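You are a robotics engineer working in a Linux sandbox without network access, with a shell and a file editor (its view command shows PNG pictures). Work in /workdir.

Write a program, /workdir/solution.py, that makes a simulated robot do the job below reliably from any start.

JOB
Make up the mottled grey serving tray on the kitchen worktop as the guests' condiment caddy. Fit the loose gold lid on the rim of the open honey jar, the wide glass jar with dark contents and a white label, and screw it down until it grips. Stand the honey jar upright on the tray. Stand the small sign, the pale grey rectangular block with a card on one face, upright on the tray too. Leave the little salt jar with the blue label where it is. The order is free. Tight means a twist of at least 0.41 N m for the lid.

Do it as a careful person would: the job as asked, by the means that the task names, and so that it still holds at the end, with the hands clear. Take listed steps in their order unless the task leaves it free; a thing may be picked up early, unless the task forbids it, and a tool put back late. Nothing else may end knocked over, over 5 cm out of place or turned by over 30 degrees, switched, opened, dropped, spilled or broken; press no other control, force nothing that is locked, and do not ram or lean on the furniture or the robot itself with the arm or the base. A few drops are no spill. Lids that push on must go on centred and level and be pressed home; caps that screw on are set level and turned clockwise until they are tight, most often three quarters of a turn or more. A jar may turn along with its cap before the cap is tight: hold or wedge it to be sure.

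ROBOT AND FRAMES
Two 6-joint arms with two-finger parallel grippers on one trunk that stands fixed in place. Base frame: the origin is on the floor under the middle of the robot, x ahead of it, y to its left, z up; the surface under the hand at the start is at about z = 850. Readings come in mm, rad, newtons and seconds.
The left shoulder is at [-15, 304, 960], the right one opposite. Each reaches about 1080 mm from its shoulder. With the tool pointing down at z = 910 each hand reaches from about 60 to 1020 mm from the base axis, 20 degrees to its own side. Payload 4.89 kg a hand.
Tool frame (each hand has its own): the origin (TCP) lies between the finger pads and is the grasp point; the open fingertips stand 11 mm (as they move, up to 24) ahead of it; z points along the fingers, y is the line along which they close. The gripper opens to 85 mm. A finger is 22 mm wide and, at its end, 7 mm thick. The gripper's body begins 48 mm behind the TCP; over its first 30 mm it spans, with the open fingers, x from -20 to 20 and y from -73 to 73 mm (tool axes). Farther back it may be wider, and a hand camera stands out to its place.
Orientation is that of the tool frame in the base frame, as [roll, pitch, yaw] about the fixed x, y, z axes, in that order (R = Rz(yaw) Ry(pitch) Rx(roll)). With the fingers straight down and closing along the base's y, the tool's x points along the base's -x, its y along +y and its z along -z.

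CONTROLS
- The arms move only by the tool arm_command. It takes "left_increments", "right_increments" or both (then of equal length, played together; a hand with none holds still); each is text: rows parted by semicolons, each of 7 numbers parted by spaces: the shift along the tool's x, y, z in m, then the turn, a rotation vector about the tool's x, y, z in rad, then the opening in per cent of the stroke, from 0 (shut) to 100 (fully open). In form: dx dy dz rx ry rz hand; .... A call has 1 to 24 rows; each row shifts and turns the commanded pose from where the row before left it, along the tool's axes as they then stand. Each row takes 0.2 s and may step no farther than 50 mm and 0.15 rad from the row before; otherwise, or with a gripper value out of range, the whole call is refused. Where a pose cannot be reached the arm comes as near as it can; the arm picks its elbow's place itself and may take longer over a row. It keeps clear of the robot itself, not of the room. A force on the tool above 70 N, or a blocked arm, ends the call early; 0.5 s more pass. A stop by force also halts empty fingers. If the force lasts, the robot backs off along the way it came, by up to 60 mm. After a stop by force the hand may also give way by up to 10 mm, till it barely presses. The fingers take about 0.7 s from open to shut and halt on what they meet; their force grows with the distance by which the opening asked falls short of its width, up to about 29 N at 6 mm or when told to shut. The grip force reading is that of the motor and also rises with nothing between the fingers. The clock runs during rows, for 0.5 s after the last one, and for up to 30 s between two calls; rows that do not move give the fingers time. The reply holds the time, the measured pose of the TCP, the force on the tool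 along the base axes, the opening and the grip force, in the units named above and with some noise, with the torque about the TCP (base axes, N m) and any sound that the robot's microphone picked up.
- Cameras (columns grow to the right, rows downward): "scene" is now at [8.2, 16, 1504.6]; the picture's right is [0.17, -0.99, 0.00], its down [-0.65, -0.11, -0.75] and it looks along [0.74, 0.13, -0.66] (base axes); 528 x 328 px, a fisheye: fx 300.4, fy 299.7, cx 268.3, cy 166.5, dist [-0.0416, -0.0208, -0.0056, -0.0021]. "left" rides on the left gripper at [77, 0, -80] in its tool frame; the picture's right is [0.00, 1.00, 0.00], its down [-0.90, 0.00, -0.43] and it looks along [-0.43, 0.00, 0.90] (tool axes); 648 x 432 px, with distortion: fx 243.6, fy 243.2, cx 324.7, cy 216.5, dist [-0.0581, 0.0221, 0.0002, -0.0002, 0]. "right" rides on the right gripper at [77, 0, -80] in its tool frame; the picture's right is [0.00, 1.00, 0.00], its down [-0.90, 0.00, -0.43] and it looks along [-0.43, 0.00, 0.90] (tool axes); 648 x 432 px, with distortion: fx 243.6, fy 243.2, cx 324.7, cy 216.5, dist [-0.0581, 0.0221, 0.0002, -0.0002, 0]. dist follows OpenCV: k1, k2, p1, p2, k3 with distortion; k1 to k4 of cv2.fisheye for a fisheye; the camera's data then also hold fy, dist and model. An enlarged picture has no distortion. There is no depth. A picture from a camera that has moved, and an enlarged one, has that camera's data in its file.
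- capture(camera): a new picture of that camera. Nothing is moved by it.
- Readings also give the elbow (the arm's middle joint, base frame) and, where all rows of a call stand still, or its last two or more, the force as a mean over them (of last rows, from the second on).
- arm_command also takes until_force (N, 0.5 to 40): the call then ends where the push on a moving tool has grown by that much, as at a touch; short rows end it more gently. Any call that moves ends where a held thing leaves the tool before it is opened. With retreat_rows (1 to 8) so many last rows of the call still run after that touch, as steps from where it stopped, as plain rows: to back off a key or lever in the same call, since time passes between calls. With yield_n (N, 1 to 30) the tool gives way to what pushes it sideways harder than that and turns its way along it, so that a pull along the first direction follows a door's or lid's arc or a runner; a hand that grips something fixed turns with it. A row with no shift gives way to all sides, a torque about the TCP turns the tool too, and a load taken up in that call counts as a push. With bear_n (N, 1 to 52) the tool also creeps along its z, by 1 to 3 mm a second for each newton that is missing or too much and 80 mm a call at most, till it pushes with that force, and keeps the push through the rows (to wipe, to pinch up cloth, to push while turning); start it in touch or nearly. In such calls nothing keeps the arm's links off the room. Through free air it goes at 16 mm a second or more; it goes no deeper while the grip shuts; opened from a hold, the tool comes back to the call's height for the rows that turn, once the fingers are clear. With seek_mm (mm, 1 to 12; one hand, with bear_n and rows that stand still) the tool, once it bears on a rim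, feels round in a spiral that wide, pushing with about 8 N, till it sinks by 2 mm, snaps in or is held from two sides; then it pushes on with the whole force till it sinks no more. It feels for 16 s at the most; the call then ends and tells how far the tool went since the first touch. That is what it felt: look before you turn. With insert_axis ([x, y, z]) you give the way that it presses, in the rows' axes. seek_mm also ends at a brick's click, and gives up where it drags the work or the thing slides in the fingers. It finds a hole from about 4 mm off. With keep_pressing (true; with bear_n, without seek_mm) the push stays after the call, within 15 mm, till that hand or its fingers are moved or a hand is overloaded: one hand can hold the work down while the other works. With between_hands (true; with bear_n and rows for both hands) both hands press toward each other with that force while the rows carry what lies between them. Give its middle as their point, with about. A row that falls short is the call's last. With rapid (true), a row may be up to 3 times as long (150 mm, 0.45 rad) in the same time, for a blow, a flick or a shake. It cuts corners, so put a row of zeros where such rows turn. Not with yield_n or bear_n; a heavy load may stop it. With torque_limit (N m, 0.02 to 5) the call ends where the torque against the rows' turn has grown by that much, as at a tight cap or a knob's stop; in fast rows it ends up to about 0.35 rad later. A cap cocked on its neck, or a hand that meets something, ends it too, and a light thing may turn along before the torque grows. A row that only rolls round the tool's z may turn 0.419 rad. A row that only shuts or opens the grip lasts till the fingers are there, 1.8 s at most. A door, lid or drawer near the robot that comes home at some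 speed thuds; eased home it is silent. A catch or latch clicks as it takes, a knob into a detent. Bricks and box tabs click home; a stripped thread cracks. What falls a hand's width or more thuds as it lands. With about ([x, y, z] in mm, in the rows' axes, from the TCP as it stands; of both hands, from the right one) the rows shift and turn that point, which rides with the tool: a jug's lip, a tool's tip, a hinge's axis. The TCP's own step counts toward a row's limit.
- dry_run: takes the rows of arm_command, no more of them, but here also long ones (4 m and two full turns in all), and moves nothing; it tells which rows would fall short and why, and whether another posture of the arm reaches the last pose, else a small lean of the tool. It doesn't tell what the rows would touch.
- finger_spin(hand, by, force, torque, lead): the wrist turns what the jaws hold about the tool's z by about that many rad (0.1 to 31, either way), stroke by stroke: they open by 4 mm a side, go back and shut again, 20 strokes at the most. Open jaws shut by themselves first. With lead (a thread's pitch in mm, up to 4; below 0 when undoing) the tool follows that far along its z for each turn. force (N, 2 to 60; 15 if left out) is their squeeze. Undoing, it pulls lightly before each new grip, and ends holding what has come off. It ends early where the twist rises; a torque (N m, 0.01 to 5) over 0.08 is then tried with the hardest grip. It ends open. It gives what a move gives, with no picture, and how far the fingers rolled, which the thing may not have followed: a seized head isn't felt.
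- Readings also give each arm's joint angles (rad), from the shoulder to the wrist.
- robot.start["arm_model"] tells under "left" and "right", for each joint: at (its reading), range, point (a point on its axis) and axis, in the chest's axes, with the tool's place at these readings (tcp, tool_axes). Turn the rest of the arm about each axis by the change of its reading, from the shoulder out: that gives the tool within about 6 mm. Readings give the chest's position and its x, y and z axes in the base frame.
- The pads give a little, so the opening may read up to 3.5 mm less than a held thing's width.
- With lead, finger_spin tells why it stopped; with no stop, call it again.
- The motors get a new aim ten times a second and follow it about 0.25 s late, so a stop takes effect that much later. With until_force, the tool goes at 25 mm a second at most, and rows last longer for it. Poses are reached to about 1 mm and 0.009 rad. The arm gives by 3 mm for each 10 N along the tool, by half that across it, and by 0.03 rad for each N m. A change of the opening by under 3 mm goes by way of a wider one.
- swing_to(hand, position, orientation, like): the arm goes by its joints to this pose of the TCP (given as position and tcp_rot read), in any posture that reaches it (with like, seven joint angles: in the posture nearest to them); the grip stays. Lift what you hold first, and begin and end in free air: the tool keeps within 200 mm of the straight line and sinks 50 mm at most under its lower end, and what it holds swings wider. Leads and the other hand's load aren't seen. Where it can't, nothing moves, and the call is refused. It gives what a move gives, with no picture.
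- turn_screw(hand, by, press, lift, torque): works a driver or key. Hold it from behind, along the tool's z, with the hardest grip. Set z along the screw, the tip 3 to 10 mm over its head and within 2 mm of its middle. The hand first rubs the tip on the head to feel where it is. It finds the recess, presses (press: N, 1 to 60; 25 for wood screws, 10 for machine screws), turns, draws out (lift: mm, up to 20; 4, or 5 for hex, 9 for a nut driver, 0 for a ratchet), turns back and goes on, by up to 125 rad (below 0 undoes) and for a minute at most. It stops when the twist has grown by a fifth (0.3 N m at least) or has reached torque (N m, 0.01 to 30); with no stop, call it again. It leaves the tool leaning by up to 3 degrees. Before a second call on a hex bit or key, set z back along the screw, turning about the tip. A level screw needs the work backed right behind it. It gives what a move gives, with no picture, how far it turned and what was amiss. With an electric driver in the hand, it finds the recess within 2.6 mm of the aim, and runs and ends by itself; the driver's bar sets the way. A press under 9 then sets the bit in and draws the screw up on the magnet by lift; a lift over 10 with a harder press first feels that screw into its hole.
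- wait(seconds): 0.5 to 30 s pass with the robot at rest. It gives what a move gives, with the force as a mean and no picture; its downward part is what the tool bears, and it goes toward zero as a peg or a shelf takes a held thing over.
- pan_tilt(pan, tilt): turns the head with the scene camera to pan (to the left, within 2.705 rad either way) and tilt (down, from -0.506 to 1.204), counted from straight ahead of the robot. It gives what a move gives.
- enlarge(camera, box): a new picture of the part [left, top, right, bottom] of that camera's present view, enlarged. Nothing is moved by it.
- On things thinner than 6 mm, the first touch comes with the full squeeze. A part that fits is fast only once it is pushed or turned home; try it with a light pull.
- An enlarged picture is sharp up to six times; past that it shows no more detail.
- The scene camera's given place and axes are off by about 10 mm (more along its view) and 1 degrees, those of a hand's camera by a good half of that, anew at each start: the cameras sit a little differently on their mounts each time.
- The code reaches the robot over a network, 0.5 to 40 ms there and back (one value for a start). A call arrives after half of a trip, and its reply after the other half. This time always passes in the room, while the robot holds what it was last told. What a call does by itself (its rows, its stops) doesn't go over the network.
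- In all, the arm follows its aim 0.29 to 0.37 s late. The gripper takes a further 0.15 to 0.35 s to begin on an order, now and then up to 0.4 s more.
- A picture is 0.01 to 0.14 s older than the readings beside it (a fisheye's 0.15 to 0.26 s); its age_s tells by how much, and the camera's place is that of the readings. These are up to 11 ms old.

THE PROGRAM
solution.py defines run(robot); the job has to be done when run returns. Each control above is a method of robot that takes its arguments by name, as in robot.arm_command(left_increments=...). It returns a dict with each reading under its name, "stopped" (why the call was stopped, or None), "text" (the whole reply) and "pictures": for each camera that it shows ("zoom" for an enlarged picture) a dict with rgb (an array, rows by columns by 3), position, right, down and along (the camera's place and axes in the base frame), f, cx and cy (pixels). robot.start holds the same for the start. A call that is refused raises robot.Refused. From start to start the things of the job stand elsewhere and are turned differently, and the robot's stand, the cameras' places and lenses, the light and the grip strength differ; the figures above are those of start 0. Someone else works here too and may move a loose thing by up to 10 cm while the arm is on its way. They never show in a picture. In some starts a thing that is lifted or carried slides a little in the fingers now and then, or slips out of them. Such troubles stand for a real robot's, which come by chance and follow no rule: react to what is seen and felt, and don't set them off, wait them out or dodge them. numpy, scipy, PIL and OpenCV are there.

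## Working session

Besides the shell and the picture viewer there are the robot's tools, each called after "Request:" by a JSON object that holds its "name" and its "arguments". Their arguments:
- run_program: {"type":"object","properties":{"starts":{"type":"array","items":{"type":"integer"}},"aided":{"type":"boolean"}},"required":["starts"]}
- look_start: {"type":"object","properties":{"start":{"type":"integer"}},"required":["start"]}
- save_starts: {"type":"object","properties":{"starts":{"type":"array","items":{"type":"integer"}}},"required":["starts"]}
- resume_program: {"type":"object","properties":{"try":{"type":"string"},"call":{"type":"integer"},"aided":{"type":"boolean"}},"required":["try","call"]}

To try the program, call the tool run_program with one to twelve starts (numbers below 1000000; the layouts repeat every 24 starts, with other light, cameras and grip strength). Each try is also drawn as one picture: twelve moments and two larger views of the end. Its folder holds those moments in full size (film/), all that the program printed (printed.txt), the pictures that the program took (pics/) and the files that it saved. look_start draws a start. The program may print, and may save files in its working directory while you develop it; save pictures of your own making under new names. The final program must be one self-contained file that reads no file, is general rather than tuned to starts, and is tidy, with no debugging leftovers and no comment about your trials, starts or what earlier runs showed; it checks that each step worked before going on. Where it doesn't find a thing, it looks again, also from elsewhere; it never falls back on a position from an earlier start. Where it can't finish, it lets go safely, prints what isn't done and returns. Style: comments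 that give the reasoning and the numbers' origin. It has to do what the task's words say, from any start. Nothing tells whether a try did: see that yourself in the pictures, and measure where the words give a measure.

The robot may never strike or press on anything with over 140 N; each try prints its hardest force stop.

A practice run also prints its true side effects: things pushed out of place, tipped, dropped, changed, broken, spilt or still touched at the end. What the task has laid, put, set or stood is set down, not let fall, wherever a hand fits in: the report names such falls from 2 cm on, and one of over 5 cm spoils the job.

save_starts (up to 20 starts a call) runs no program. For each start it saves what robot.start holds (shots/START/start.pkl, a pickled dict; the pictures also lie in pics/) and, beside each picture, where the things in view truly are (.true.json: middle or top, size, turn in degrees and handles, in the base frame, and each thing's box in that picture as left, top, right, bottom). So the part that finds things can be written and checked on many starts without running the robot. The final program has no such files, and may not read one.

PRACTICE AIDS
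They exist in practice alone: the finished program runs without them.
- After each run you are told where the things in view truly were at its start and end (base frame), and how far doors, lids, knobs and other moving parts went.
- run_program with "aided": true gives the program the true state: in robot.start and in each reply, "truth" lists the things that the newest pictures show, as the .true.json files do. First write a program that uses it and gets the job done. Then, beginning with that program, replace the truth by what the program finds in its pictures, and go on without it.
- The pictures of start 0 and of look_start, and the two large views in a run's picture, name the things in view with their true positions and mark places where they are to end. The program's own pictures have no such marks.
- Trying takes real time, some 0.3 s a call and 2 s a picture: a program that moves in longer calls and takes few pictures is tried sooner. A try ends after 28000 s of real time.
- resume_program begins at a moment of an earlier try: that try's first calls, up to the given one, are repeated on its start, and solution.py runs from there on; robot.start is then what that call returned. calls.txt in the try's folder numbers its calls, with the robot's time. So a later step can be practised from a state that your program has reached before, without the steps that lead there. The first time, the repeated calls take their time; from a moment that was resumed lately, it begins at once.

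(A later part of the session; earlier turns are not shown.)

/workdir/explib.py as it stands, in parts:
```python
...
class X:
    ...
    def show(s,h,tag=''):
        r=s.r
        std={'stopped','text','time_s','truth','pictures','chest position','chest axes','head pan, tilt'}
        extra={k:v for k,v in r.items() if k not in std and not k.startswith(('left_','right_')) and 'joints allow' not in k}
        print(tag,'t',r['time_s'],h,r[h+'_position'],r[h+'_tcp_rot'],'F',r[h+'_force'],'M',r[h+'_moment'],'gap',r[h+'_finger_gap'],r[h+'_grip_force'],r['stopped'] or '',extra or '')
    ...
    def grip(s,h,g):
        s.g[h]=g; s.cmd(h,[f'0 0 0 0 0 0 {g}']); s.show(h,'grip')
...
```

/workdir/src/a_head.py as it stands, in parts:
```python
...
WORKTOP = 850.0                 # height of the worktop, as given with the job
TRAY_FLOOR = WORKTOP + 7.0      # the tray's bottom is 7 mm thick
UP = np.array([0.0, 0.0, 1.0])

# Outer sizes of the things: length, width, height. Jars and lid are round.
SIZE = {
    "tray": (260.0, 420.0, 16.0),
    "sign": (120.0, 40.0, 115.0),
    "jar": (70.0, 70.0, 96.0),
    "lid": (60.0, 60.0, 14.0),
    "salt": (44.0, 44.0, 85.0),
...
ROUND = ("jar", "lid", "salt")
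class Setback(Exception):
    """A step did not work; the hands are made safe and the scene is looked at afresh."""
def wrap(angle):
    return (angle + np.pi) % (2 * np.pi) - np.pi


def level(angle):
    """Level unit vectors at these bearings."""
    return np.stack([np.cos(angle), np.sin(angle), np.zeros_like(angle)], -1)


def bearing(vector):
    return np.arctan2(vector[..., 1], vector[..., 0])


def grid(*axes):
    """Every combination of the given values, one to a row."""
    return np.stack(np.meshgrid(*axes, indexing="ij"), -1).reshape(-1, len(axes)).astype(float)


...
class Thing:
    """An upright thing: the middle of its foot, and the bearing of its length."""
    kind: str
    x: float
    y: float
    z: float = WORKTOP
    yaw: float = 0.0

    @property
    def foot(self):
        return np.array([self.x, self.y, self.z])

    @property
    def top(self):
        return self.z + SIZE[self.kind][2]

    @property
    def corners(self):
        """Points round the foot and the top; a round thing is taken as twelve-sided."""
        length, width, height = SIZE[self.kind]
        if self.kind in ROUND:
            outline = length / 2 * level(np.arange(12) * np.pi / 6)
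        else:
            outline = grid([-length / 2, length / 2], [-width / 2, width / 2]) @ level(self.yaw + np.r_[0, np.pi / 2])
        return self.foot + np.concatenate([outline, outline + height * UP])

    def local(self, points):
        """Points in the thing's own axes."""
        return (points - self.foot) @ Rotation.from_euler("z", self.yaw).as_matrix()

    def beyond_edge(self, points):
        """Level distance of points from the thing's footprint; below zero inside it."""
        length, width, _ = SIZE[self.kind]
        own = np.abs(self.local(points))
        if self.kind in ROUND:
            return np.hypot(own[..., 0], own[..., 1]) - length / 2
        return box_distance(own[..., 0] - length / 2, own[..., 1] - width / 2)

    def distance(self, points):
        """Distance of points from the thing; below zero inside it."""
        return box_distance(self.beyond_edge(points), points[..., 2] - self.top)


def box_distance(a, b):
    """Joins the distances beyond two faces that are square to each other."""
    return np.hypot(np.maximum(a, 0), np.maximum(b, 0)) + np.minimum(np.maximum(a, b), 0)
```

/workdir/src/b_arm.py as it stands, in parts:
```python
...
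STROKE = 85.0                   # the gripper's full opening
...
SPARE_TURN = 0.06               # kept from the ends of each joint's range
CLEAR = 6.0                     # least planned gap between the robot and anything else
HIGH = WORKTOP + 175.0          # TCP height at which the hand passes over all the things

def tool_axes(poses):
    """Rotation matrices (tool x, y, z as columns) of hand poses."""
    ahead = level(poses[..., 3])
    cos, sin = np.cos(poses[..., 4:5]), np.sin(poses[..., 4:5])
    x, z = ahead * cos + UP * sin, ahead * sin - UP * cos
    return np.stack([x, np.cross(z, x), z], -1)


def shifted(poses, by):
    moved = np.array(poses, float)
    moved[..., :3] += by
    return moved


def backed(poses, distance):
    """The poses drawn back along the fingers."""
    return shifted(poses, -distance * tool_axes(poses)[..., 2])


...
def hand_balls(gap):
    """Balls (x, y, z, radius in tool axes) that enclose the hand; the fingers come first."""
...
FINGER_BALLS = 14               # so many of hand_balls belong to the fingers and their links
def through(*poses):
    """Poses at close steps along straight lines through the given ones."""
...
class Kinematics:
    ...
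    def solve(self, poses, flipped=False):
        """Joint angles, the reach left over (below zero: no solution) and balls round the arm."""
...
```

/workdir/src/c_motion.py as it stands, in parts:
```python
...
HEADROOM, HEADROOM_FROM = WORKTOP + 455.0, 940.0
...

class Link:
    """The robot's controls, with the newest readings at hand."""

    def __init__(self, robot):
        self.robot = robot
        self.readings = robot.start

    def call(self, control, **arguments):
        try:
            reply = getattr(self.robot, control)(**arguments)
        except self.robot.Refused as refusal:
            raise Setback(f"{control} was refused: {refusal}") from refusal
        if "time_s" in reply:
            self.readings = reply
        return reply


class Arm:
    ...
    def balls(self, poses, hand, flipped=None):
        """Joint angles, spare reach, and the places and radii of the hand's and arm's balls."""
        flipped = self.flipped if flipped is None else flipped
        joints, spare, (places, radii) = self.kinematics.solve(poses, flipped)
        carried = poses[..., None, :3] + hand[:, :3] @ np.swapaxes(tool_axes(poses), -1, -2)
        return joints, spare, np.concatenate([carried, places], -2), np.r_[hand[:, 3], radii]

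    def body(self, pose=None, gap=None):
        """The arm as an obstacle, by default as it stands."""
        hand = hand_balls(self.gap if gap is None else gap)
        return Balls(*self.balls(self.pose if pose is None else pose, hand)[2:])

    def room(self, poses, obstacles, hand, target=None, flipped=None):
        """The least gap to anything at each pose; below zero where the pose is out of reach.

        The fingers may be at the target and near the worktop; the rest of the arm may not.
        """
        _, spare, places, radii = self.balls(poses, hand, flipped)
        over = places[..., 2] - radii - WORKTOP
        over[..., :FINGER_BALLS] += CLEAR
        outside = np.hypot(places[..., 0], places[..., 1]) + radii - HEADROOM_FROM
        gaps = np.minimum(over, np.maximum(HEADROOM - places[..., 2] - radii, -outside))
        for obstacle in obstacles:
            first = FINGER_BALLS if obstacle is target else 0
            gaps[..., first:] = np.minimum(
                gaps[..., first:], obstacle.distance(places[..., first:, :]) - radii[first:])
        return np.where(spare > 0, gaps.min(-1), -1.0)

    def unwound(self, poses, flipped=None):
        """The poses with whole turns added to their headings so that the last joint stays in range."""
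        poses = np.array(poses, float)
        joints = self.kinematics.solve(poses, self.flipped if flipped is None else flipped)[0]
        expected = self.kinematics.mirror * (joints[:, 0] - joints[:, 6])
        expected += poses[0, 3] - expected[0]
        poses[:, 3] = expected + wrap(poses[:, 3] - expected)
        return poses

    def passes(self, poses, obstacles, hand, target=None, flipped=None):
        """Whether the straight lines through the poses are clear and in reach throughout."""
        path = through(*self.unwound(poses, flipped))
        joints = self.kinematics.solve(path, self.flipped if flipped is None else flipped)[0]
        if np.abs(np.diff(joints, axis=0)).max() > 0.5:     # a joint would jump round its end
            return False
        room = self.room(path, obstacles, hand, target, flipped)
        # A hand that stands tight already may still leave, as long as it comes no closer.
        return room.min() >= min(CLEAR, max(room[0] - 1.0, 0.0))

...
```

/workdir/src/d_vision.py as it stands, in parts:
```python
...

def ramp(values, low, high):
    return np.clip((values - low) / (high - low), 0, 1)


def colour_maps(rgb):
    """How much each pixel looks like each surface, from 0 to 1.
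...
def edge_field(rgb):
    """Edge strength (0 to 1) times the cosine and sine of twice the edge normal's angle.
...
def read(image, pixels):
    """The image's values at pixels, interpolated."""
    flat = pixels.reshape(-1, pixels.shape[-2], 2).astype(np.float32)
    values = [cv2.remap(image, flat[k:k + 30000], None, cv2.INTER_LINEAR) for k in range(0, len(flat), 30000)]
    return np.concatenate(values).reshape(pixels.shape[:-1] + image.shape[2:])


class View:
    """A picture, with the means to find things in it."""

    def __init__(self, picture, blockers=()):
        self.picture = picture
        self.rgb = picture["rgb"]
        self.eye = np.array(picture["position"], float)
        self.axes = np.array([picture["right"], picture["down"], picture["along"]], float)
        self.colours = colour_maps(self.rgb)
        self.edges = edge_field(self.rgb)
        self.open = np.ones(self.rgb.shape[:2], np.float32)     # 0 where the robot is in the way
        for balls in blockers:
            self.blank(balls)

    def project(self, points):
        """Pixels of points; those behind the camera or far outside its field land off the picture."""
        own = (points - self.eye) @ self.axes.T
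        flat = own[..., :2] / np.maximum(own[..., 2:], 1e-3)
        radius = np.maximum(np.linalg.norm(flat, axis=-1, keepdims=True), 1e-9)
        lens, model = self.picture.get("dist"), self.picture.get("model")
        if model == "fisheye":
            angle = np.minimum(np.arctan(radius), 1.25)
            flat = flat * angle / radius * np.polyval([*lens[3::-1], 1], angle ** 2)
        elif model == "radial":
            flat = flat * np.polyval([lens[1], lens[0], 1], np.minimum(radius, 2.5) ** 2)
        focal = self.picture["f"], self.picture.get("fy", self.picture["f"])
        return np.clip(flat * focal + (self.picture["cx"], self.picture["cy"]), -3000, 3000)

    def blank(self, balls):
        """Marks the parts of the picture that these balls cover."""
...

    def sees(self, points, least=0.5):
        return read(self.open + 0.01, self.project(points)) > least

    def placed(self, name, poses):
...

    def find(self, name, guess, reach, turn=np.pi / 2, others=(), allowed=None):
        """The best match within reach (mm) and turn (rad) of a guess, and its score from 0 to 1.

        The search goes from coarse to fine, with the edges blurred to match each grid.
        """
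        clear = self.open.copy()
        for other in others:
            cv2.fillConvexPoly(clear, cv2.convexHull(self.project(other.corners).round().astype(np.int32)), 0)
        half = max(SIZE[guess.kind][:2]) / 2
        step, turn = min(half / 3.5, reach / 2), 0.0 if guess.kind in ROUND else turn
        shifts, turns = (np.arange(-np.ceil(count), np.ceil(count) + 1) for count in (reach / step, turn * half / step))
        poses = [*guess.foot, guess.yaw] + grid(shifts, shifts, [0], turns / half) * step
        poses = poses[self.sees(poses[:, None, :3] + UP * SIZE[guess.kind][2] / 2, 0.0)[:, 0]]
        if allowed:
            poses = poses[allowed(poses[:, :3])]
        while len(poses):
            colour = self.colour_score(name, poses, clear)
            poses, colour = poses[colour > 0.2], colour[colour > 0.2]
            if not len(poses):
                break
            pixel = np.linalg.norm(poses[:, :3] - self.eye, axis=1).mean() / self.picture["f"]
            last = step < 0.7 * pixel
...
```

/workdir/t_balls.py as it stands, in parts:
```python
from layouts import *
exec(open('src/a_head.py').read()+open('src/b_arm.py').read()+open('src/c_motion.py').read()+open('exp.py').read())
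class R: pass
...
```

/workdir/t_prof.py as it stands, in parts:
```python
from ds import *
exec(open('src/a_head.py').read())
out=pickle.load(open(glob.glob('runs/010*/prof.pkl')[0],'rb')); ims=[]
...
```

```bash
cd /workdir && python3 - <<'EOF'
import re
s=open('src/a_head.py').read()
s=s.replace('''# Outer sizes of the things: length, width, height. Jars and lid are round.''','''# Outer sizes of the things: length, width, height. The jar's height includes its lid.''')
s=s.replace('"jar": (70.0, 70.0, 96.0)','"jar": (70.0, 70.0, 100.0)')
s=s.replace('''    """An upright thing: the middle of its foot, and the bearing of its length."""''','''    """An upright thing: the middle of its foot, the bearing of its length, and how far off that may be."""''')
s=s.replace("    yaw: float = 0.0\n","    yaw: float = 0.0\n    error: float = 0.0\n")
s=s.replace('''        """Distance of points from the thing; below zero inside it."""
        return box_distance(self.beyond_edge(points), points[..., 2] - self.top)''','''        """The least distance that points may have from the thing; below zero inside it."""
        return box_distance(self.beyond_edge(points) - self.error, points[..., 2] - self.top)''')
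i=s.index("    @property\n    def corners"); j=s.index("    def local(")
s=s[:i]+'''    @property
    def outline(self):
        """Points round the foot and round the top."""
        length, width, height = SIZE[self.kind]
        if self.kind in ROUND:
            ring = length / 2 * level(np.arange(12) * np.pi / 6)
        else:
            ring = grid(np.linspace(-0.5, 0.5, 7) * length, [-width / 2, width / 2]) @ level(self.yaw + np.r_[0, np.pi / 2])
        return self.foot + np.concatenate([ring, ring + height * UP])

'''+s[j:]
open('src/a_head.py','w').write(s)

s=open('src/c_motion.py').read()
i=s.index("    def distance(self, points):"); j=s.index("class Link")
s=s[:i]+'''    def distance(self, points):
        """Distance of points from the nearest ball; far ones are only known to be far."""
        flat = points.reshape(-1, 3)
        outside = np.maximum(np.maximum(flat.min(0) - self.places, self.places - flat.max(0)), 0)
        least = np.full(points.shape[:-1], 150.0)
        near = np.linalg.norm(outside, axis=1) - self.radii < 150
        for place, radius in zip(self.places[near], self.radii[near]):
            least = np.minimum(least, np.linalg.norm(points - place, axis=-1) - radius)
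        return least


'''+s[j:]
i=s.index("    def room(self"); j=s.index("    def unwound")
s=s[:i]+'''    def room(self, poses, obstacles, hand, flipped=None):
        """The least gap to anything at each pose; below zero where the pose is out of reach.

        The fingers may come near the worktop. Balls without a radius are the outline of a
        carried thing, which may touch both worktop and tray.
        """
        flipped = self.flipped if flipped is None else flipped
        room = np.full(len(poses), -1.0)
        reached = self.kinematics.solve(poses, flipped)[1] > 0
        if reached.any():
            _, _, places, radii = self.balls(poses[reached], hand, flipped)
            carried = np.where(radii == 0, np.inf, 0)
            over = places[..., 2] - radii - WORKTOP + carried
            over[:, :FINGER_BALLS] += ROOMY
            outside = np.hypot(places[..., 0], places[..., 1]) + radii - HEADROOM_FROM
            gaps = np.minimum(over, np.maximum(HEADROOM - places[..., 2] - radii, -outside) + ROOMY / 2)
            for obstacle in obstacles:
                exempt = carried if getattr(obstacle, "kind", None) == "tray" else 0
                gaps = np.minimum(gaps, obstacle.distance(places) - radii + exempt)
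            room[reached] = gaps.min(-1)
        return room

    def strain(self, stages, obstacles, hand, flipped=None):
        """A cost for each of many choices that take the hand through several poses.

        It is 0 for a roomy choice, about 1 for a tight one and infinite for an impossible one.
        """
        cost = np.zeros(len(stages[0]))
        for poses in stages:
            left = np.isfinite(cost)
            joints, spare, _ = self.kinematics.solve(poses[left], self.flipped if flipped is None else flipped)
            room = self.room(poses[left], obstacles, hand, flipped)
            tight = (1.5 * ramp(room, ROOMY, 0) ** 2 + 0.5 * ramp(spare, 25, 0)
                     + 0.5 * ramp(np.abs(joints[:, 6]), 2.6, 3.0))
            cost[left] = np.where(room >= CLEAR, np.maximum(cost[left], tight), np.inf)
        return cost

    def roll(self, poses):
        """The last joint's angle at the poses."""
        return self.kinematics.solve(poses, self.flipped)[0][..., 6]

'''+s[j:]
s=s.replace("def passes(self, poses, obstacles, hand, target=None, flipped=None):","def passes(self, poses, obstacles, hand, flipped=None):")
s=s.replace("self.room(path, obstacles, hand, target, flipped)","self.room(path, obstacles, hand, flipped)")
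s=s.replace("return room.min() >= min(CLEAR, max(room[0] - 1.0, 0.0))","return room.min() >= min(CLEAR - 1.0, room[0] - 1.0) and self.kinematics.solve(path[3:], flipped)[1].min(initial=1) > 0")
s=s.replace('''        path = through(*self.unwound(poses, flipped))
        joints = self.kinematics.solve(path, self.flipped if flipped is None else flipped)[0]
        if np.abs(np.diff(joints, axis=0)).max() > 0.5:     # a joint would jump round its end
            return False
''','''        flipped = self.flipped if flipped is None else flipped
        path = through(*self.unwound(poses, flipped))
        joints, spare, _ = self.kinematics.solve(path, flipped)
        # The first few poses are where the hand is anyway; no joint may jump round its end.
        if (spare[3:] <= 0).any() or np.abs(np.diff(joints, axis=0)).max() > 0.5:
            return False
''').replace(" and self.kinematics.solve(path[3:], flipped)[1].min(initial=1) > 0","")
open('src/c_motion.py','w').write(s)

s=open('src/b_arm.py').read()
s=s.replace("CLEAR = 6.0                     # least planned gap between the robot and anything else\n","CLEAR, ROOMY = 6.0, 30.0        # the least planned gap to anything, and the gap that is aimed for\n")
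open('src/b_arm.py','w').write(s)

s=open('src/d_vision.py').read()
s=s.replace('''def ramp(values, low, high):
    return np.clip((values - low) / (high - low), 0, 1)


''','')
i=s.index("    def __init__(self, picture, blockers=()):"); j=s.index("    def project(")
s=s[:i]+'''    def __init__(self, camera, picture):
        self.camera, self.picture = camera, picture
        self.rgb = picture["rgb"]
        self.eye, self.axes = mounting(picture)
        self.colours = colour_maps(self.rgb)
        self.edges = edge_field(self.rgb)
        self.open = np.ones(self.rgb.shape[:2], np.float32)     # 0 where the robot is in the way

'''+s[j:]
s=s.replace('''class View:''','''def mounting(picture):
    """The camera's place and its axes (right, down, along, as rows), as the picture's data give them."""
    return np.array(picture["position"], float), np.array([picture[name] for name in ("right", "down", "along")], float)


class View:''')
s=s.replace('''    def sees(self, points, least=0.5):
        return read(self.open + 0.01, self.project(points)) > least
''','''    def clear_of(self, things):
        """1 in the parts of the picture that neither the robot nor these things take up."""
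        clear = self.open.copy()
        for thing in things:
            cv2.fillConvexPoly(clear, cv2.convexHull(self.project(thing.outline).round().astype(np.int32)), 0)
        return clear

    def in_sight(self, thing, clear):
        """The share of a thing that the picture would show."""
        middle = thing.outline.mean(0)
        return read(clear, self.project(middle + 0.85 * (thing.outline - middle))[None]).mean()
''')
s=s.replace("def find(self, name, guess, reach, turn=np.pi / 2, others=(), allowed=None):","def find(self, name, guess, clear, reach, turn=np.pi / 2, allowed=None):")
s=s.replace('''        clear = self.open.copy()
        for other in others:
            cv2.fillConvexPoly(clear, cv2.convexHull(self.project(other.corners).round().astype(np.int32)), 0)
        half''','''        half''')
s=s.replace('''        poses = poses[self.sees(poses[:, None, :3] + UP * SIZE[guess.kind][2] / 2, 0.0)[:, 0]]
''','''        middles = self.project(poses[:, None, :3] + UP * SIZE[guess.kind][2] / 2)
        poses = poses[read(np.ones_like(clear), middles)[:, 0] > 0]
''')
open('src/d_vision.py','w').write(s)
s=open('src/a_head.py').read()
s=s.replace('''def level(angle):''','''def ramp(values, zero_at, one_at):
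    return np.clip((values - zero_at) / (one_at - zero_at), 0, 1)


def level(angle):''')
open('src/a_head.py','w').write(s)
EOF
cat > src/e_chart.py <<'EOF'
# ---------------------------------------------------------------------------- keeping track

class Chart:
    """Where the things stand and how the cameras sit on their mounts, as one Kalman filter.

    A camera that sits askew misplaces a thing differently from each side, so sightings
    from several sides give both the true place and the camera's error.
    """

    CAMERAS = {name: slice(6 * k, 6 * k + 6) for k, name in enumerate(("scene", "left", "right"))}
    # The order is also that of the search: each thing is masked out for those after it.
    THINGS = {kind: slice(18 + 3 * k, 21 + 3 * k) for k, kind in enumerate(("tray", "lid", "salt", "sign", "jar"))}
    MOVED = 4.5                 # standard deviations beyond which a sighting means a move

    def __init__(self):
        # As given with the job: 10 mm (more along the view) and 1 degree, a good half for a hand.
        mount = np.array([10.0, 10.0, 15.0, 0.018, 0.018, 0.018])
        self.spread = np.diag(np.r_[mount, 0.6 * mount, 0.6 * mount, np.zeros(15)] ** 2)
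        self.state = np.zeros(len(self.spread))
        self.known = set()

    def __getitem__(self, kind):
        if kind not in self.known:
            raise Setback(f"the {kind} has not been found")
        own = self.THINGS[kind]
        x, y, yaw = self.state[own]
        thing = Thing(kind, x, y, WORKTOP, yaw, 2.5 * np.sqrt(np.linalg.eigvalsh(self.spread[own, own][:2, :2])[-1]))
        if kind != "tray" and "tray" in self.known and self["tray"].beyond_edge(thing.foot) < 0:
            thing.z = TRAY_FLOOR
        return thing

    def things(self, *but):
        return [self[kind] for kind in self.THINGS if kind in self.known and kind not in but]

    def place(self, thing, deviation):
        """Forgets where a thing was and puts it here."""
        own = self.THINGS[thing.kind]
        self.state[own] = thing.x, thing.y, thing.yaw
        self.spread[own, :] = self.spread[:, own] = 0
        self.spread[own, own] = np.diag([1, 1, 1 / 60]) ** 2 * deviation ** 2
        self.known.add(thing.kind)

    def mounting(self, camera, picture):
        """The camera's place and axes, with its error taken out."""
        eye, axes = mounting(picture)
        shift, turn = self.state[self.CAMERAS[camera]].reshape(2, 3) @ axes
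        return eye + shift, Rotation.from_rotvec(turn).apply(axes)

    def expect(self, view, thing, height, noise):
        """How a sighting (x, y, yaw) depends on the state, and its own variance."""
        sight = thing.foot + height * UP - view.eye
        # An error across the line of sight is stretched along the worktop.
        flatten = np.c_[np.eye(2), -sight[:2] / min(sight[2], -20.0)]
        effect = np.zeros((3, len(self.state)))
        effect[:, self.THINGS[thing.kind]] = np.eye(3)
        effect[:2, self.CAMERAS[view.camera]] = flatten @ np.r_[-view.axes, np.cross(sight, view.axes)].T
        variance = np.diag([0, 0, (0.02 + noise / SIZE[thing.kind][0]) ** 2])
        variance[:2, :2] = noise ** 2 * flatten @ flatten.T
        return effect, variance

    def slack(self, view, thing):
        """How far from its charted place a thing may appear in a view without having moved."""
        effect, _ = self.expect(view, thing, SIZE[thing.kind][2] / 2, 0.0)
        return 8 + 3 * np.sqrt(np.linalg.eigvalsh((effect @ self.spread @ effect.T)[:2, :2])[-1])

    def add(self, view, seen, height, noise):
        """Takes in a sighting that rests on the thing's parts at this height."""
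        own = self.THINGS[seen.kind]
        effect, variance = self.expect(view, seen, height, noise)
        surprise = np.array([seen.x, seen.y, seen.yaw]) - self.state[own]
        surprise[2] = 0.0 if seen.kind in ROUND else wrap(2 * surprise[2]) / 2
        if (seen.kind not in self.known
                or surprise @ np.linalg.solve(effect @ self.spread @ effect.T + variance, surprise) > self.MOVED ** 2):
            self.place(seen, 300.0)
            surprise[:] = 0
        gain = np.linalg.solve(effect @ self.spread @ effect.T + variance, effect @ self.spread).T
        rest = np.eye(len(self.state)) - gain @ effect
        self.state += gain @ surprise
        self.spread = rest @ self.spread @ rest.T + gain @ variance @ gain.T
        view.eye, view.axes = self.mounting(view.camera, view.picture)


# The least score that counts as a find: between those of true matches and of the best false ones.
LEAST_SCORE = {"tray": 0.5, "lid": 0.62, "salt": 0.36, "sign": 0.58, "jar": 0.32, "shut jar": 0.4}
SHOVE = 110.0                   # someone else may move a thing by 10 cm
FARTHEST = 1250.0               # nothing of the job stands farther from the robot's axis
HEAD_ZOOM = [132, 60, 396, 268]     # the middle half of the head's picture: 2 mm a pixel at the tray


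class Eyes:
    """Takes pictures and keeps the chart up to date."""

    def __init__(self, link, arms):
        self.link, self.arms = link, arms
        self.chart = Chart()
        self.lid_on = False
        self.grip = None            # how a hand holds a thing, while it does

    def model(self, kind):
        return "shut jar" if kind == "jar" and self.lid_on else kind

    def missing(self):
        absent = {"lid"} if self.lid_on else set()
        absent |= {self.grip.kind} if self.grip else set()
        return [kind for kind in Chart.THINGS if kind not in self.chart.known | absent]

    def view(self, camera, box=None):
        # A picture is up to 0.26 s old, and an arm or the head takes a moment to settle.
        self.link.call("wait", seconds=0.5)
        reply = self.link.call("enlarge", camera=camera, box=box) if box else self.link.call("capture", camera=camera)
        view = View(camera, reply["pictures"]["zoom" if box else camera])
        view.eye, view.axes = self.chart.mounting(camera, view.picture)
        for arm in self.arms:
            view.blank(arm.body())
        return view

    def head_view(self, point, box=HEAD_ZOOM):
        sight = point - self.link.robot.start["pictures"]["scene"]["position"]
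        self.link.call("pan_tilt", pan=float(bearing(sight)), tilt=float(np.arctan2(-sight[2], np.hypot(*sight[:2]))))
        return self.view("scene", box)

    def clear(self, view, kind):
        """The parts of the view in which a thing of this kind could show."""
        held = [self.grip.held()] if self.grip else []
        return view.clear_of(self.chart.things(kind, "tray") + held)

    def note(self, view, seen):
        """Charts a model's match: good to two pixels, and the models to about 2 mm."""
        height = SIZE[seen.kind][2] * 0.7
        pixel = np.linalg.norm(seen.foot - view.eye) / view.picture["f"]
        self.chart.add(view, seen, height, 2.0 + 1.5 * pixel)

    def follow(self, view):
        """Checks the charted things against a view. Returns the kinds that it shows."""
        shown = set()
        for old in self.chart.things():
            name, clear = self.model(old.kind), self.clear(view, old.kind)
            if view.in_sight(old, clear) < 0.45:
                continue
            slack = self.chart.slack(view, old)
            seen, score = view.find(name, old, clear, slack, 0.2)
            if score < LEAST_SCORE[name] + 0.2 and view.in_sight(old, clear) > 0.7:
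                elsewhere, better = view.find(name, old, clear, slack + SHOVE)
                if better > score + 0.15:
                    seen, score = elsewhere, better
            if score >= LEAST_SCORE[name]:
                self.note(view, seen)
                shown.add(old.kind)
        return shown

    def discover(self, view):
        """Searches a view for the things that are not on the chart; they stand round the tray."""
        for kind in self.missing():
            if kind == "tray":
                guess, reach = Thing(kind, 0.0, 0.0), FARTHEST
            elif "tray" in self.chart.known:
                guess, reach = replace(self.chart["tray"], kind=kind), 650.0
            else:
                return
            seen, score = view.find(self.model(kind), guess, self.clear(view, kind), reach,
                                    allowed=lambda feet: np.abs(np.hypot(*feet.T[:2]) - FARTHEST / 2 - 200) < FARTHEST / 2 - 200)
            if score >= LEAST_SCORE[self.model(kind)]:
                self.note(view, seen)


EOF
cat > src/f_plan.py <<'EOF'
# ---------------------------------------------------------------------------- planning

HEADINGS = np.arange(-np.pi, np.pi, np.pi / 12)
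APPROACH = 105.0    # from this far back along the fingers the hand is clear of what it will grip
LIFT = 35.0         # things are carried low: 19 mm over the tray's rim
TRAY_RIM = 22.0     # the tray's wall takes 15 mm of its outline; the rest allows for the set-down
OVERHEAD = 190.0    # camera height over a rim; the fingertips are then above all things
# The lid lies 14 mm high and the shut fingertips stand 19 mm ahead of the TCP, so a TCP
# 22 mm over the lid's foot keeps them 3 mm off the worktop.
LID_GRIP = 22.0
JAR_RIM = 96.0
LID_SEATED, LID_HOME = 88.0, 86.0   # the lid's foot over the jar's: on the thread, and run down
RUN_DOWN = 5.2      # the thread takes about 4.4 rad; the wrist can turn 6.1
SWEEP = 0.45        # either way; farther round, the turning hand would meet the holder's camera


class NoPlan(Setback):
    """The step is not possible as the things stand."""


@dataclass
class Grip:
    """How a hand holds a thing: the tilt, and the TCP's place over and ahead of the thing's foot."""
    arm: Arm
    kind: str
    tilt: float
    height: float
    ahead: float = 0.0

    @property
    def width(self):
        return SIZE[self.kind][1]

    def poses(self, feet, headings):
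        places = feet + self.height * UP + self.ahead * level(headings)
        return np.c_[places, headings, np.full(len(headings), self.tilt)]

    def thing(self, pose):
        return Thing(self.kind, *(pose[:3] - self.height * UP - self.ahead * level(pose[3])), pose[3])

    def held(self):
        return self.thing(self.arm.pose)

    def laden(self):
        """The balls of the shut hand, and the outline of the thing in it."""
        pose = np.array([0, 0, 0, 0, self.tilt])
        outline = self.thing(pose).outline @ tool_axes(pose)
        return np.r_[hand_balls(self.width), np.c_[outline, np.zeros(len(outline))]]

    def letting_go(self):
        """The opening that frees the thing."""
        return min(self.width + 25, STROKE)


def grips(arm, kind):
    """The ways to hold a thing. Leaning the fingers outward adds reach: 90 mm at 20 degrees."""
    if kind == "lid":
        return [Grip(arm, kind, 0.0, LID_GRIP)]
    found = []
    for tilt in np.radians([0, 15, -15, 28, -28, 40, -40, 52, -52]):
        cos, sin = np.cos(tilt), abs(np.sin(tilt))
        # The palm, 48 mm behind the TCP and 20 mm to each side, is kept 6 mm off the thing's top.
        if kind == "jar":
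            found.append(Grip(arm, kind, tilt, SIZE[kind][2] - (42 - 30 * sin) / cos))
        else:
            height = max(SIZE[kind][2] + 6 - 48 * cos + 20 * sin, 82)
            # Held 20 mm off its middle, the sign gains reach and still does not swing in the pads.
            found += [Grip(arm, kind, tilt, height, ahead) for ahead in (0.0, -20.0 * np.sign(tilt))[:1 + (sin > 0.4)]]
    return found


@dataclass
class Goal:
    """Places for a thing, each with a cost, and a further test of the thing as it would stand."""
    feet: np.ndarray
    costs: np.ndarray
    suits: callable = lambda thing: True


@dataclass
class Hold:
    """One hand holds the jar from the side while the other turns the lid from above."""
    holder: Arm
    pose: np.ndarray
    turner: Arm
    stroke: np.ndarray      # the turning hand's poses at the start and end of a stroke


class Planner:
    """Chooses arms, grips and ways from the chart; it moves nothing."""

    def __init__(self, chart, arms):
        self.chart, self.arms = chart, arms

    def other(self, arm):
        return self.arms[self.arms[0] is arm]

    def nearest_first(self, point):
        return sorted(self.arms, key=lambda arm: np.linalg.norm(arm.kinematics.base - point))

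    def obstacles(self, arm, *but):
        """What a hand meets when it works alone: the things, and the other arm at rest."""
        return self.chart.things(*but) + [self.other(arm).resting]

    def vantage(self, arm, point, distance, hand):
        """A pose from which the hand camera has a point in the middle of its picture."""
        choices = grid(HEADINGS, np.radians(np.arange(-50, 51, 10)), [distance, distance + 80, distance + 180])
        poses = backed(np.c_[np.tile(point, (len(choices), 1)), choices[:, :2]], choices[:, 2:])
        cost = (arm.strain([poses], self.obstacles(arm), hand) + 1.5 * np.abs(poses[:, 4])
                + 0.3 * np.abs(arm.roll(poses) - arm.roll(arm.pose)) + choices[:, 2] / 150)
        cost[poses[:, 2] < HIGH - 20] = np.inf
        return poses[cost.argmin()] if np.isfinite(cost.min()) else None

    def overheads(self, arm, point, hand, *but):
        """Poses that put the hand camera straight over a point, and their costs."""
        start = arm.link.robot.start
        eye, _ = self.chart.mounting(arm.side, start["pictures"][arm.side])
        offset = Rotation.from_euler("xyz", start[f"{arm.side}_tcp_rot"]).inv().apply(eye - start[f"{arm.side}_position"])
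        poses = grid([point[0]], [point[1]], [point[2] + OVERHEAD], HEADINGS, [0])
        poses = shifted(poses, -tool_axes(poses) @ offset)
        return poses, arm.strain([poses], self.obstacles(arm, *but), hand, flipped=False)

    def picks(self, grip, thing, obstacles):
        """The poses in which a grip can take a thing, and their costs."""
        headings = HEADINGS if thing.kind in ROUND else wrap(thing.yaw + np.array([0, np.pi]))
        poses = grip.poses(thing.foot, headings)
        stages = [poses, backed(poses, APPROACH / 2), backed(poses, APPROACH), shifted(poses, LIFT * UP)]
        return poses, grip.arm.strain(stages, obstacles, hand_balls(STROKE), flipped=False)

    def set_downs(self, grip, goal, obstacles):
        """The poses in which a grip can stand a thing at a goal and leave it, and their costs."""
        spot, heading = grid(np.arange(len(goal.feet)), HEADINGS).T
        poses, cost = grip.poses(goal.feet[spot.astype(int)], heading), goal.costs[spot.astype(int)]
        for stages, hand in (((0, LIFT), grip.laden()), ((0, APPROACH / 2, APPROACH), hand_balls(grip.letting_go()))):
            laden = (hand[:, 3] == 0).any()
            stages = [shifted(poses, by * UP) if laden else backed(poses, by) for by in stages]
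            cost = cost + grip.arm.strain(stages, obstacles, hand, flipped=False) / 2
            if grip.kind == "sign" and laden:
                cost = cost + goal.sign_cost(poses, grip)
            poses, cost = poses[np.isfinite(cost)], cost[np.isfinite(cost)]
        return poses, cost
EOF
```

```text
(no output)
```

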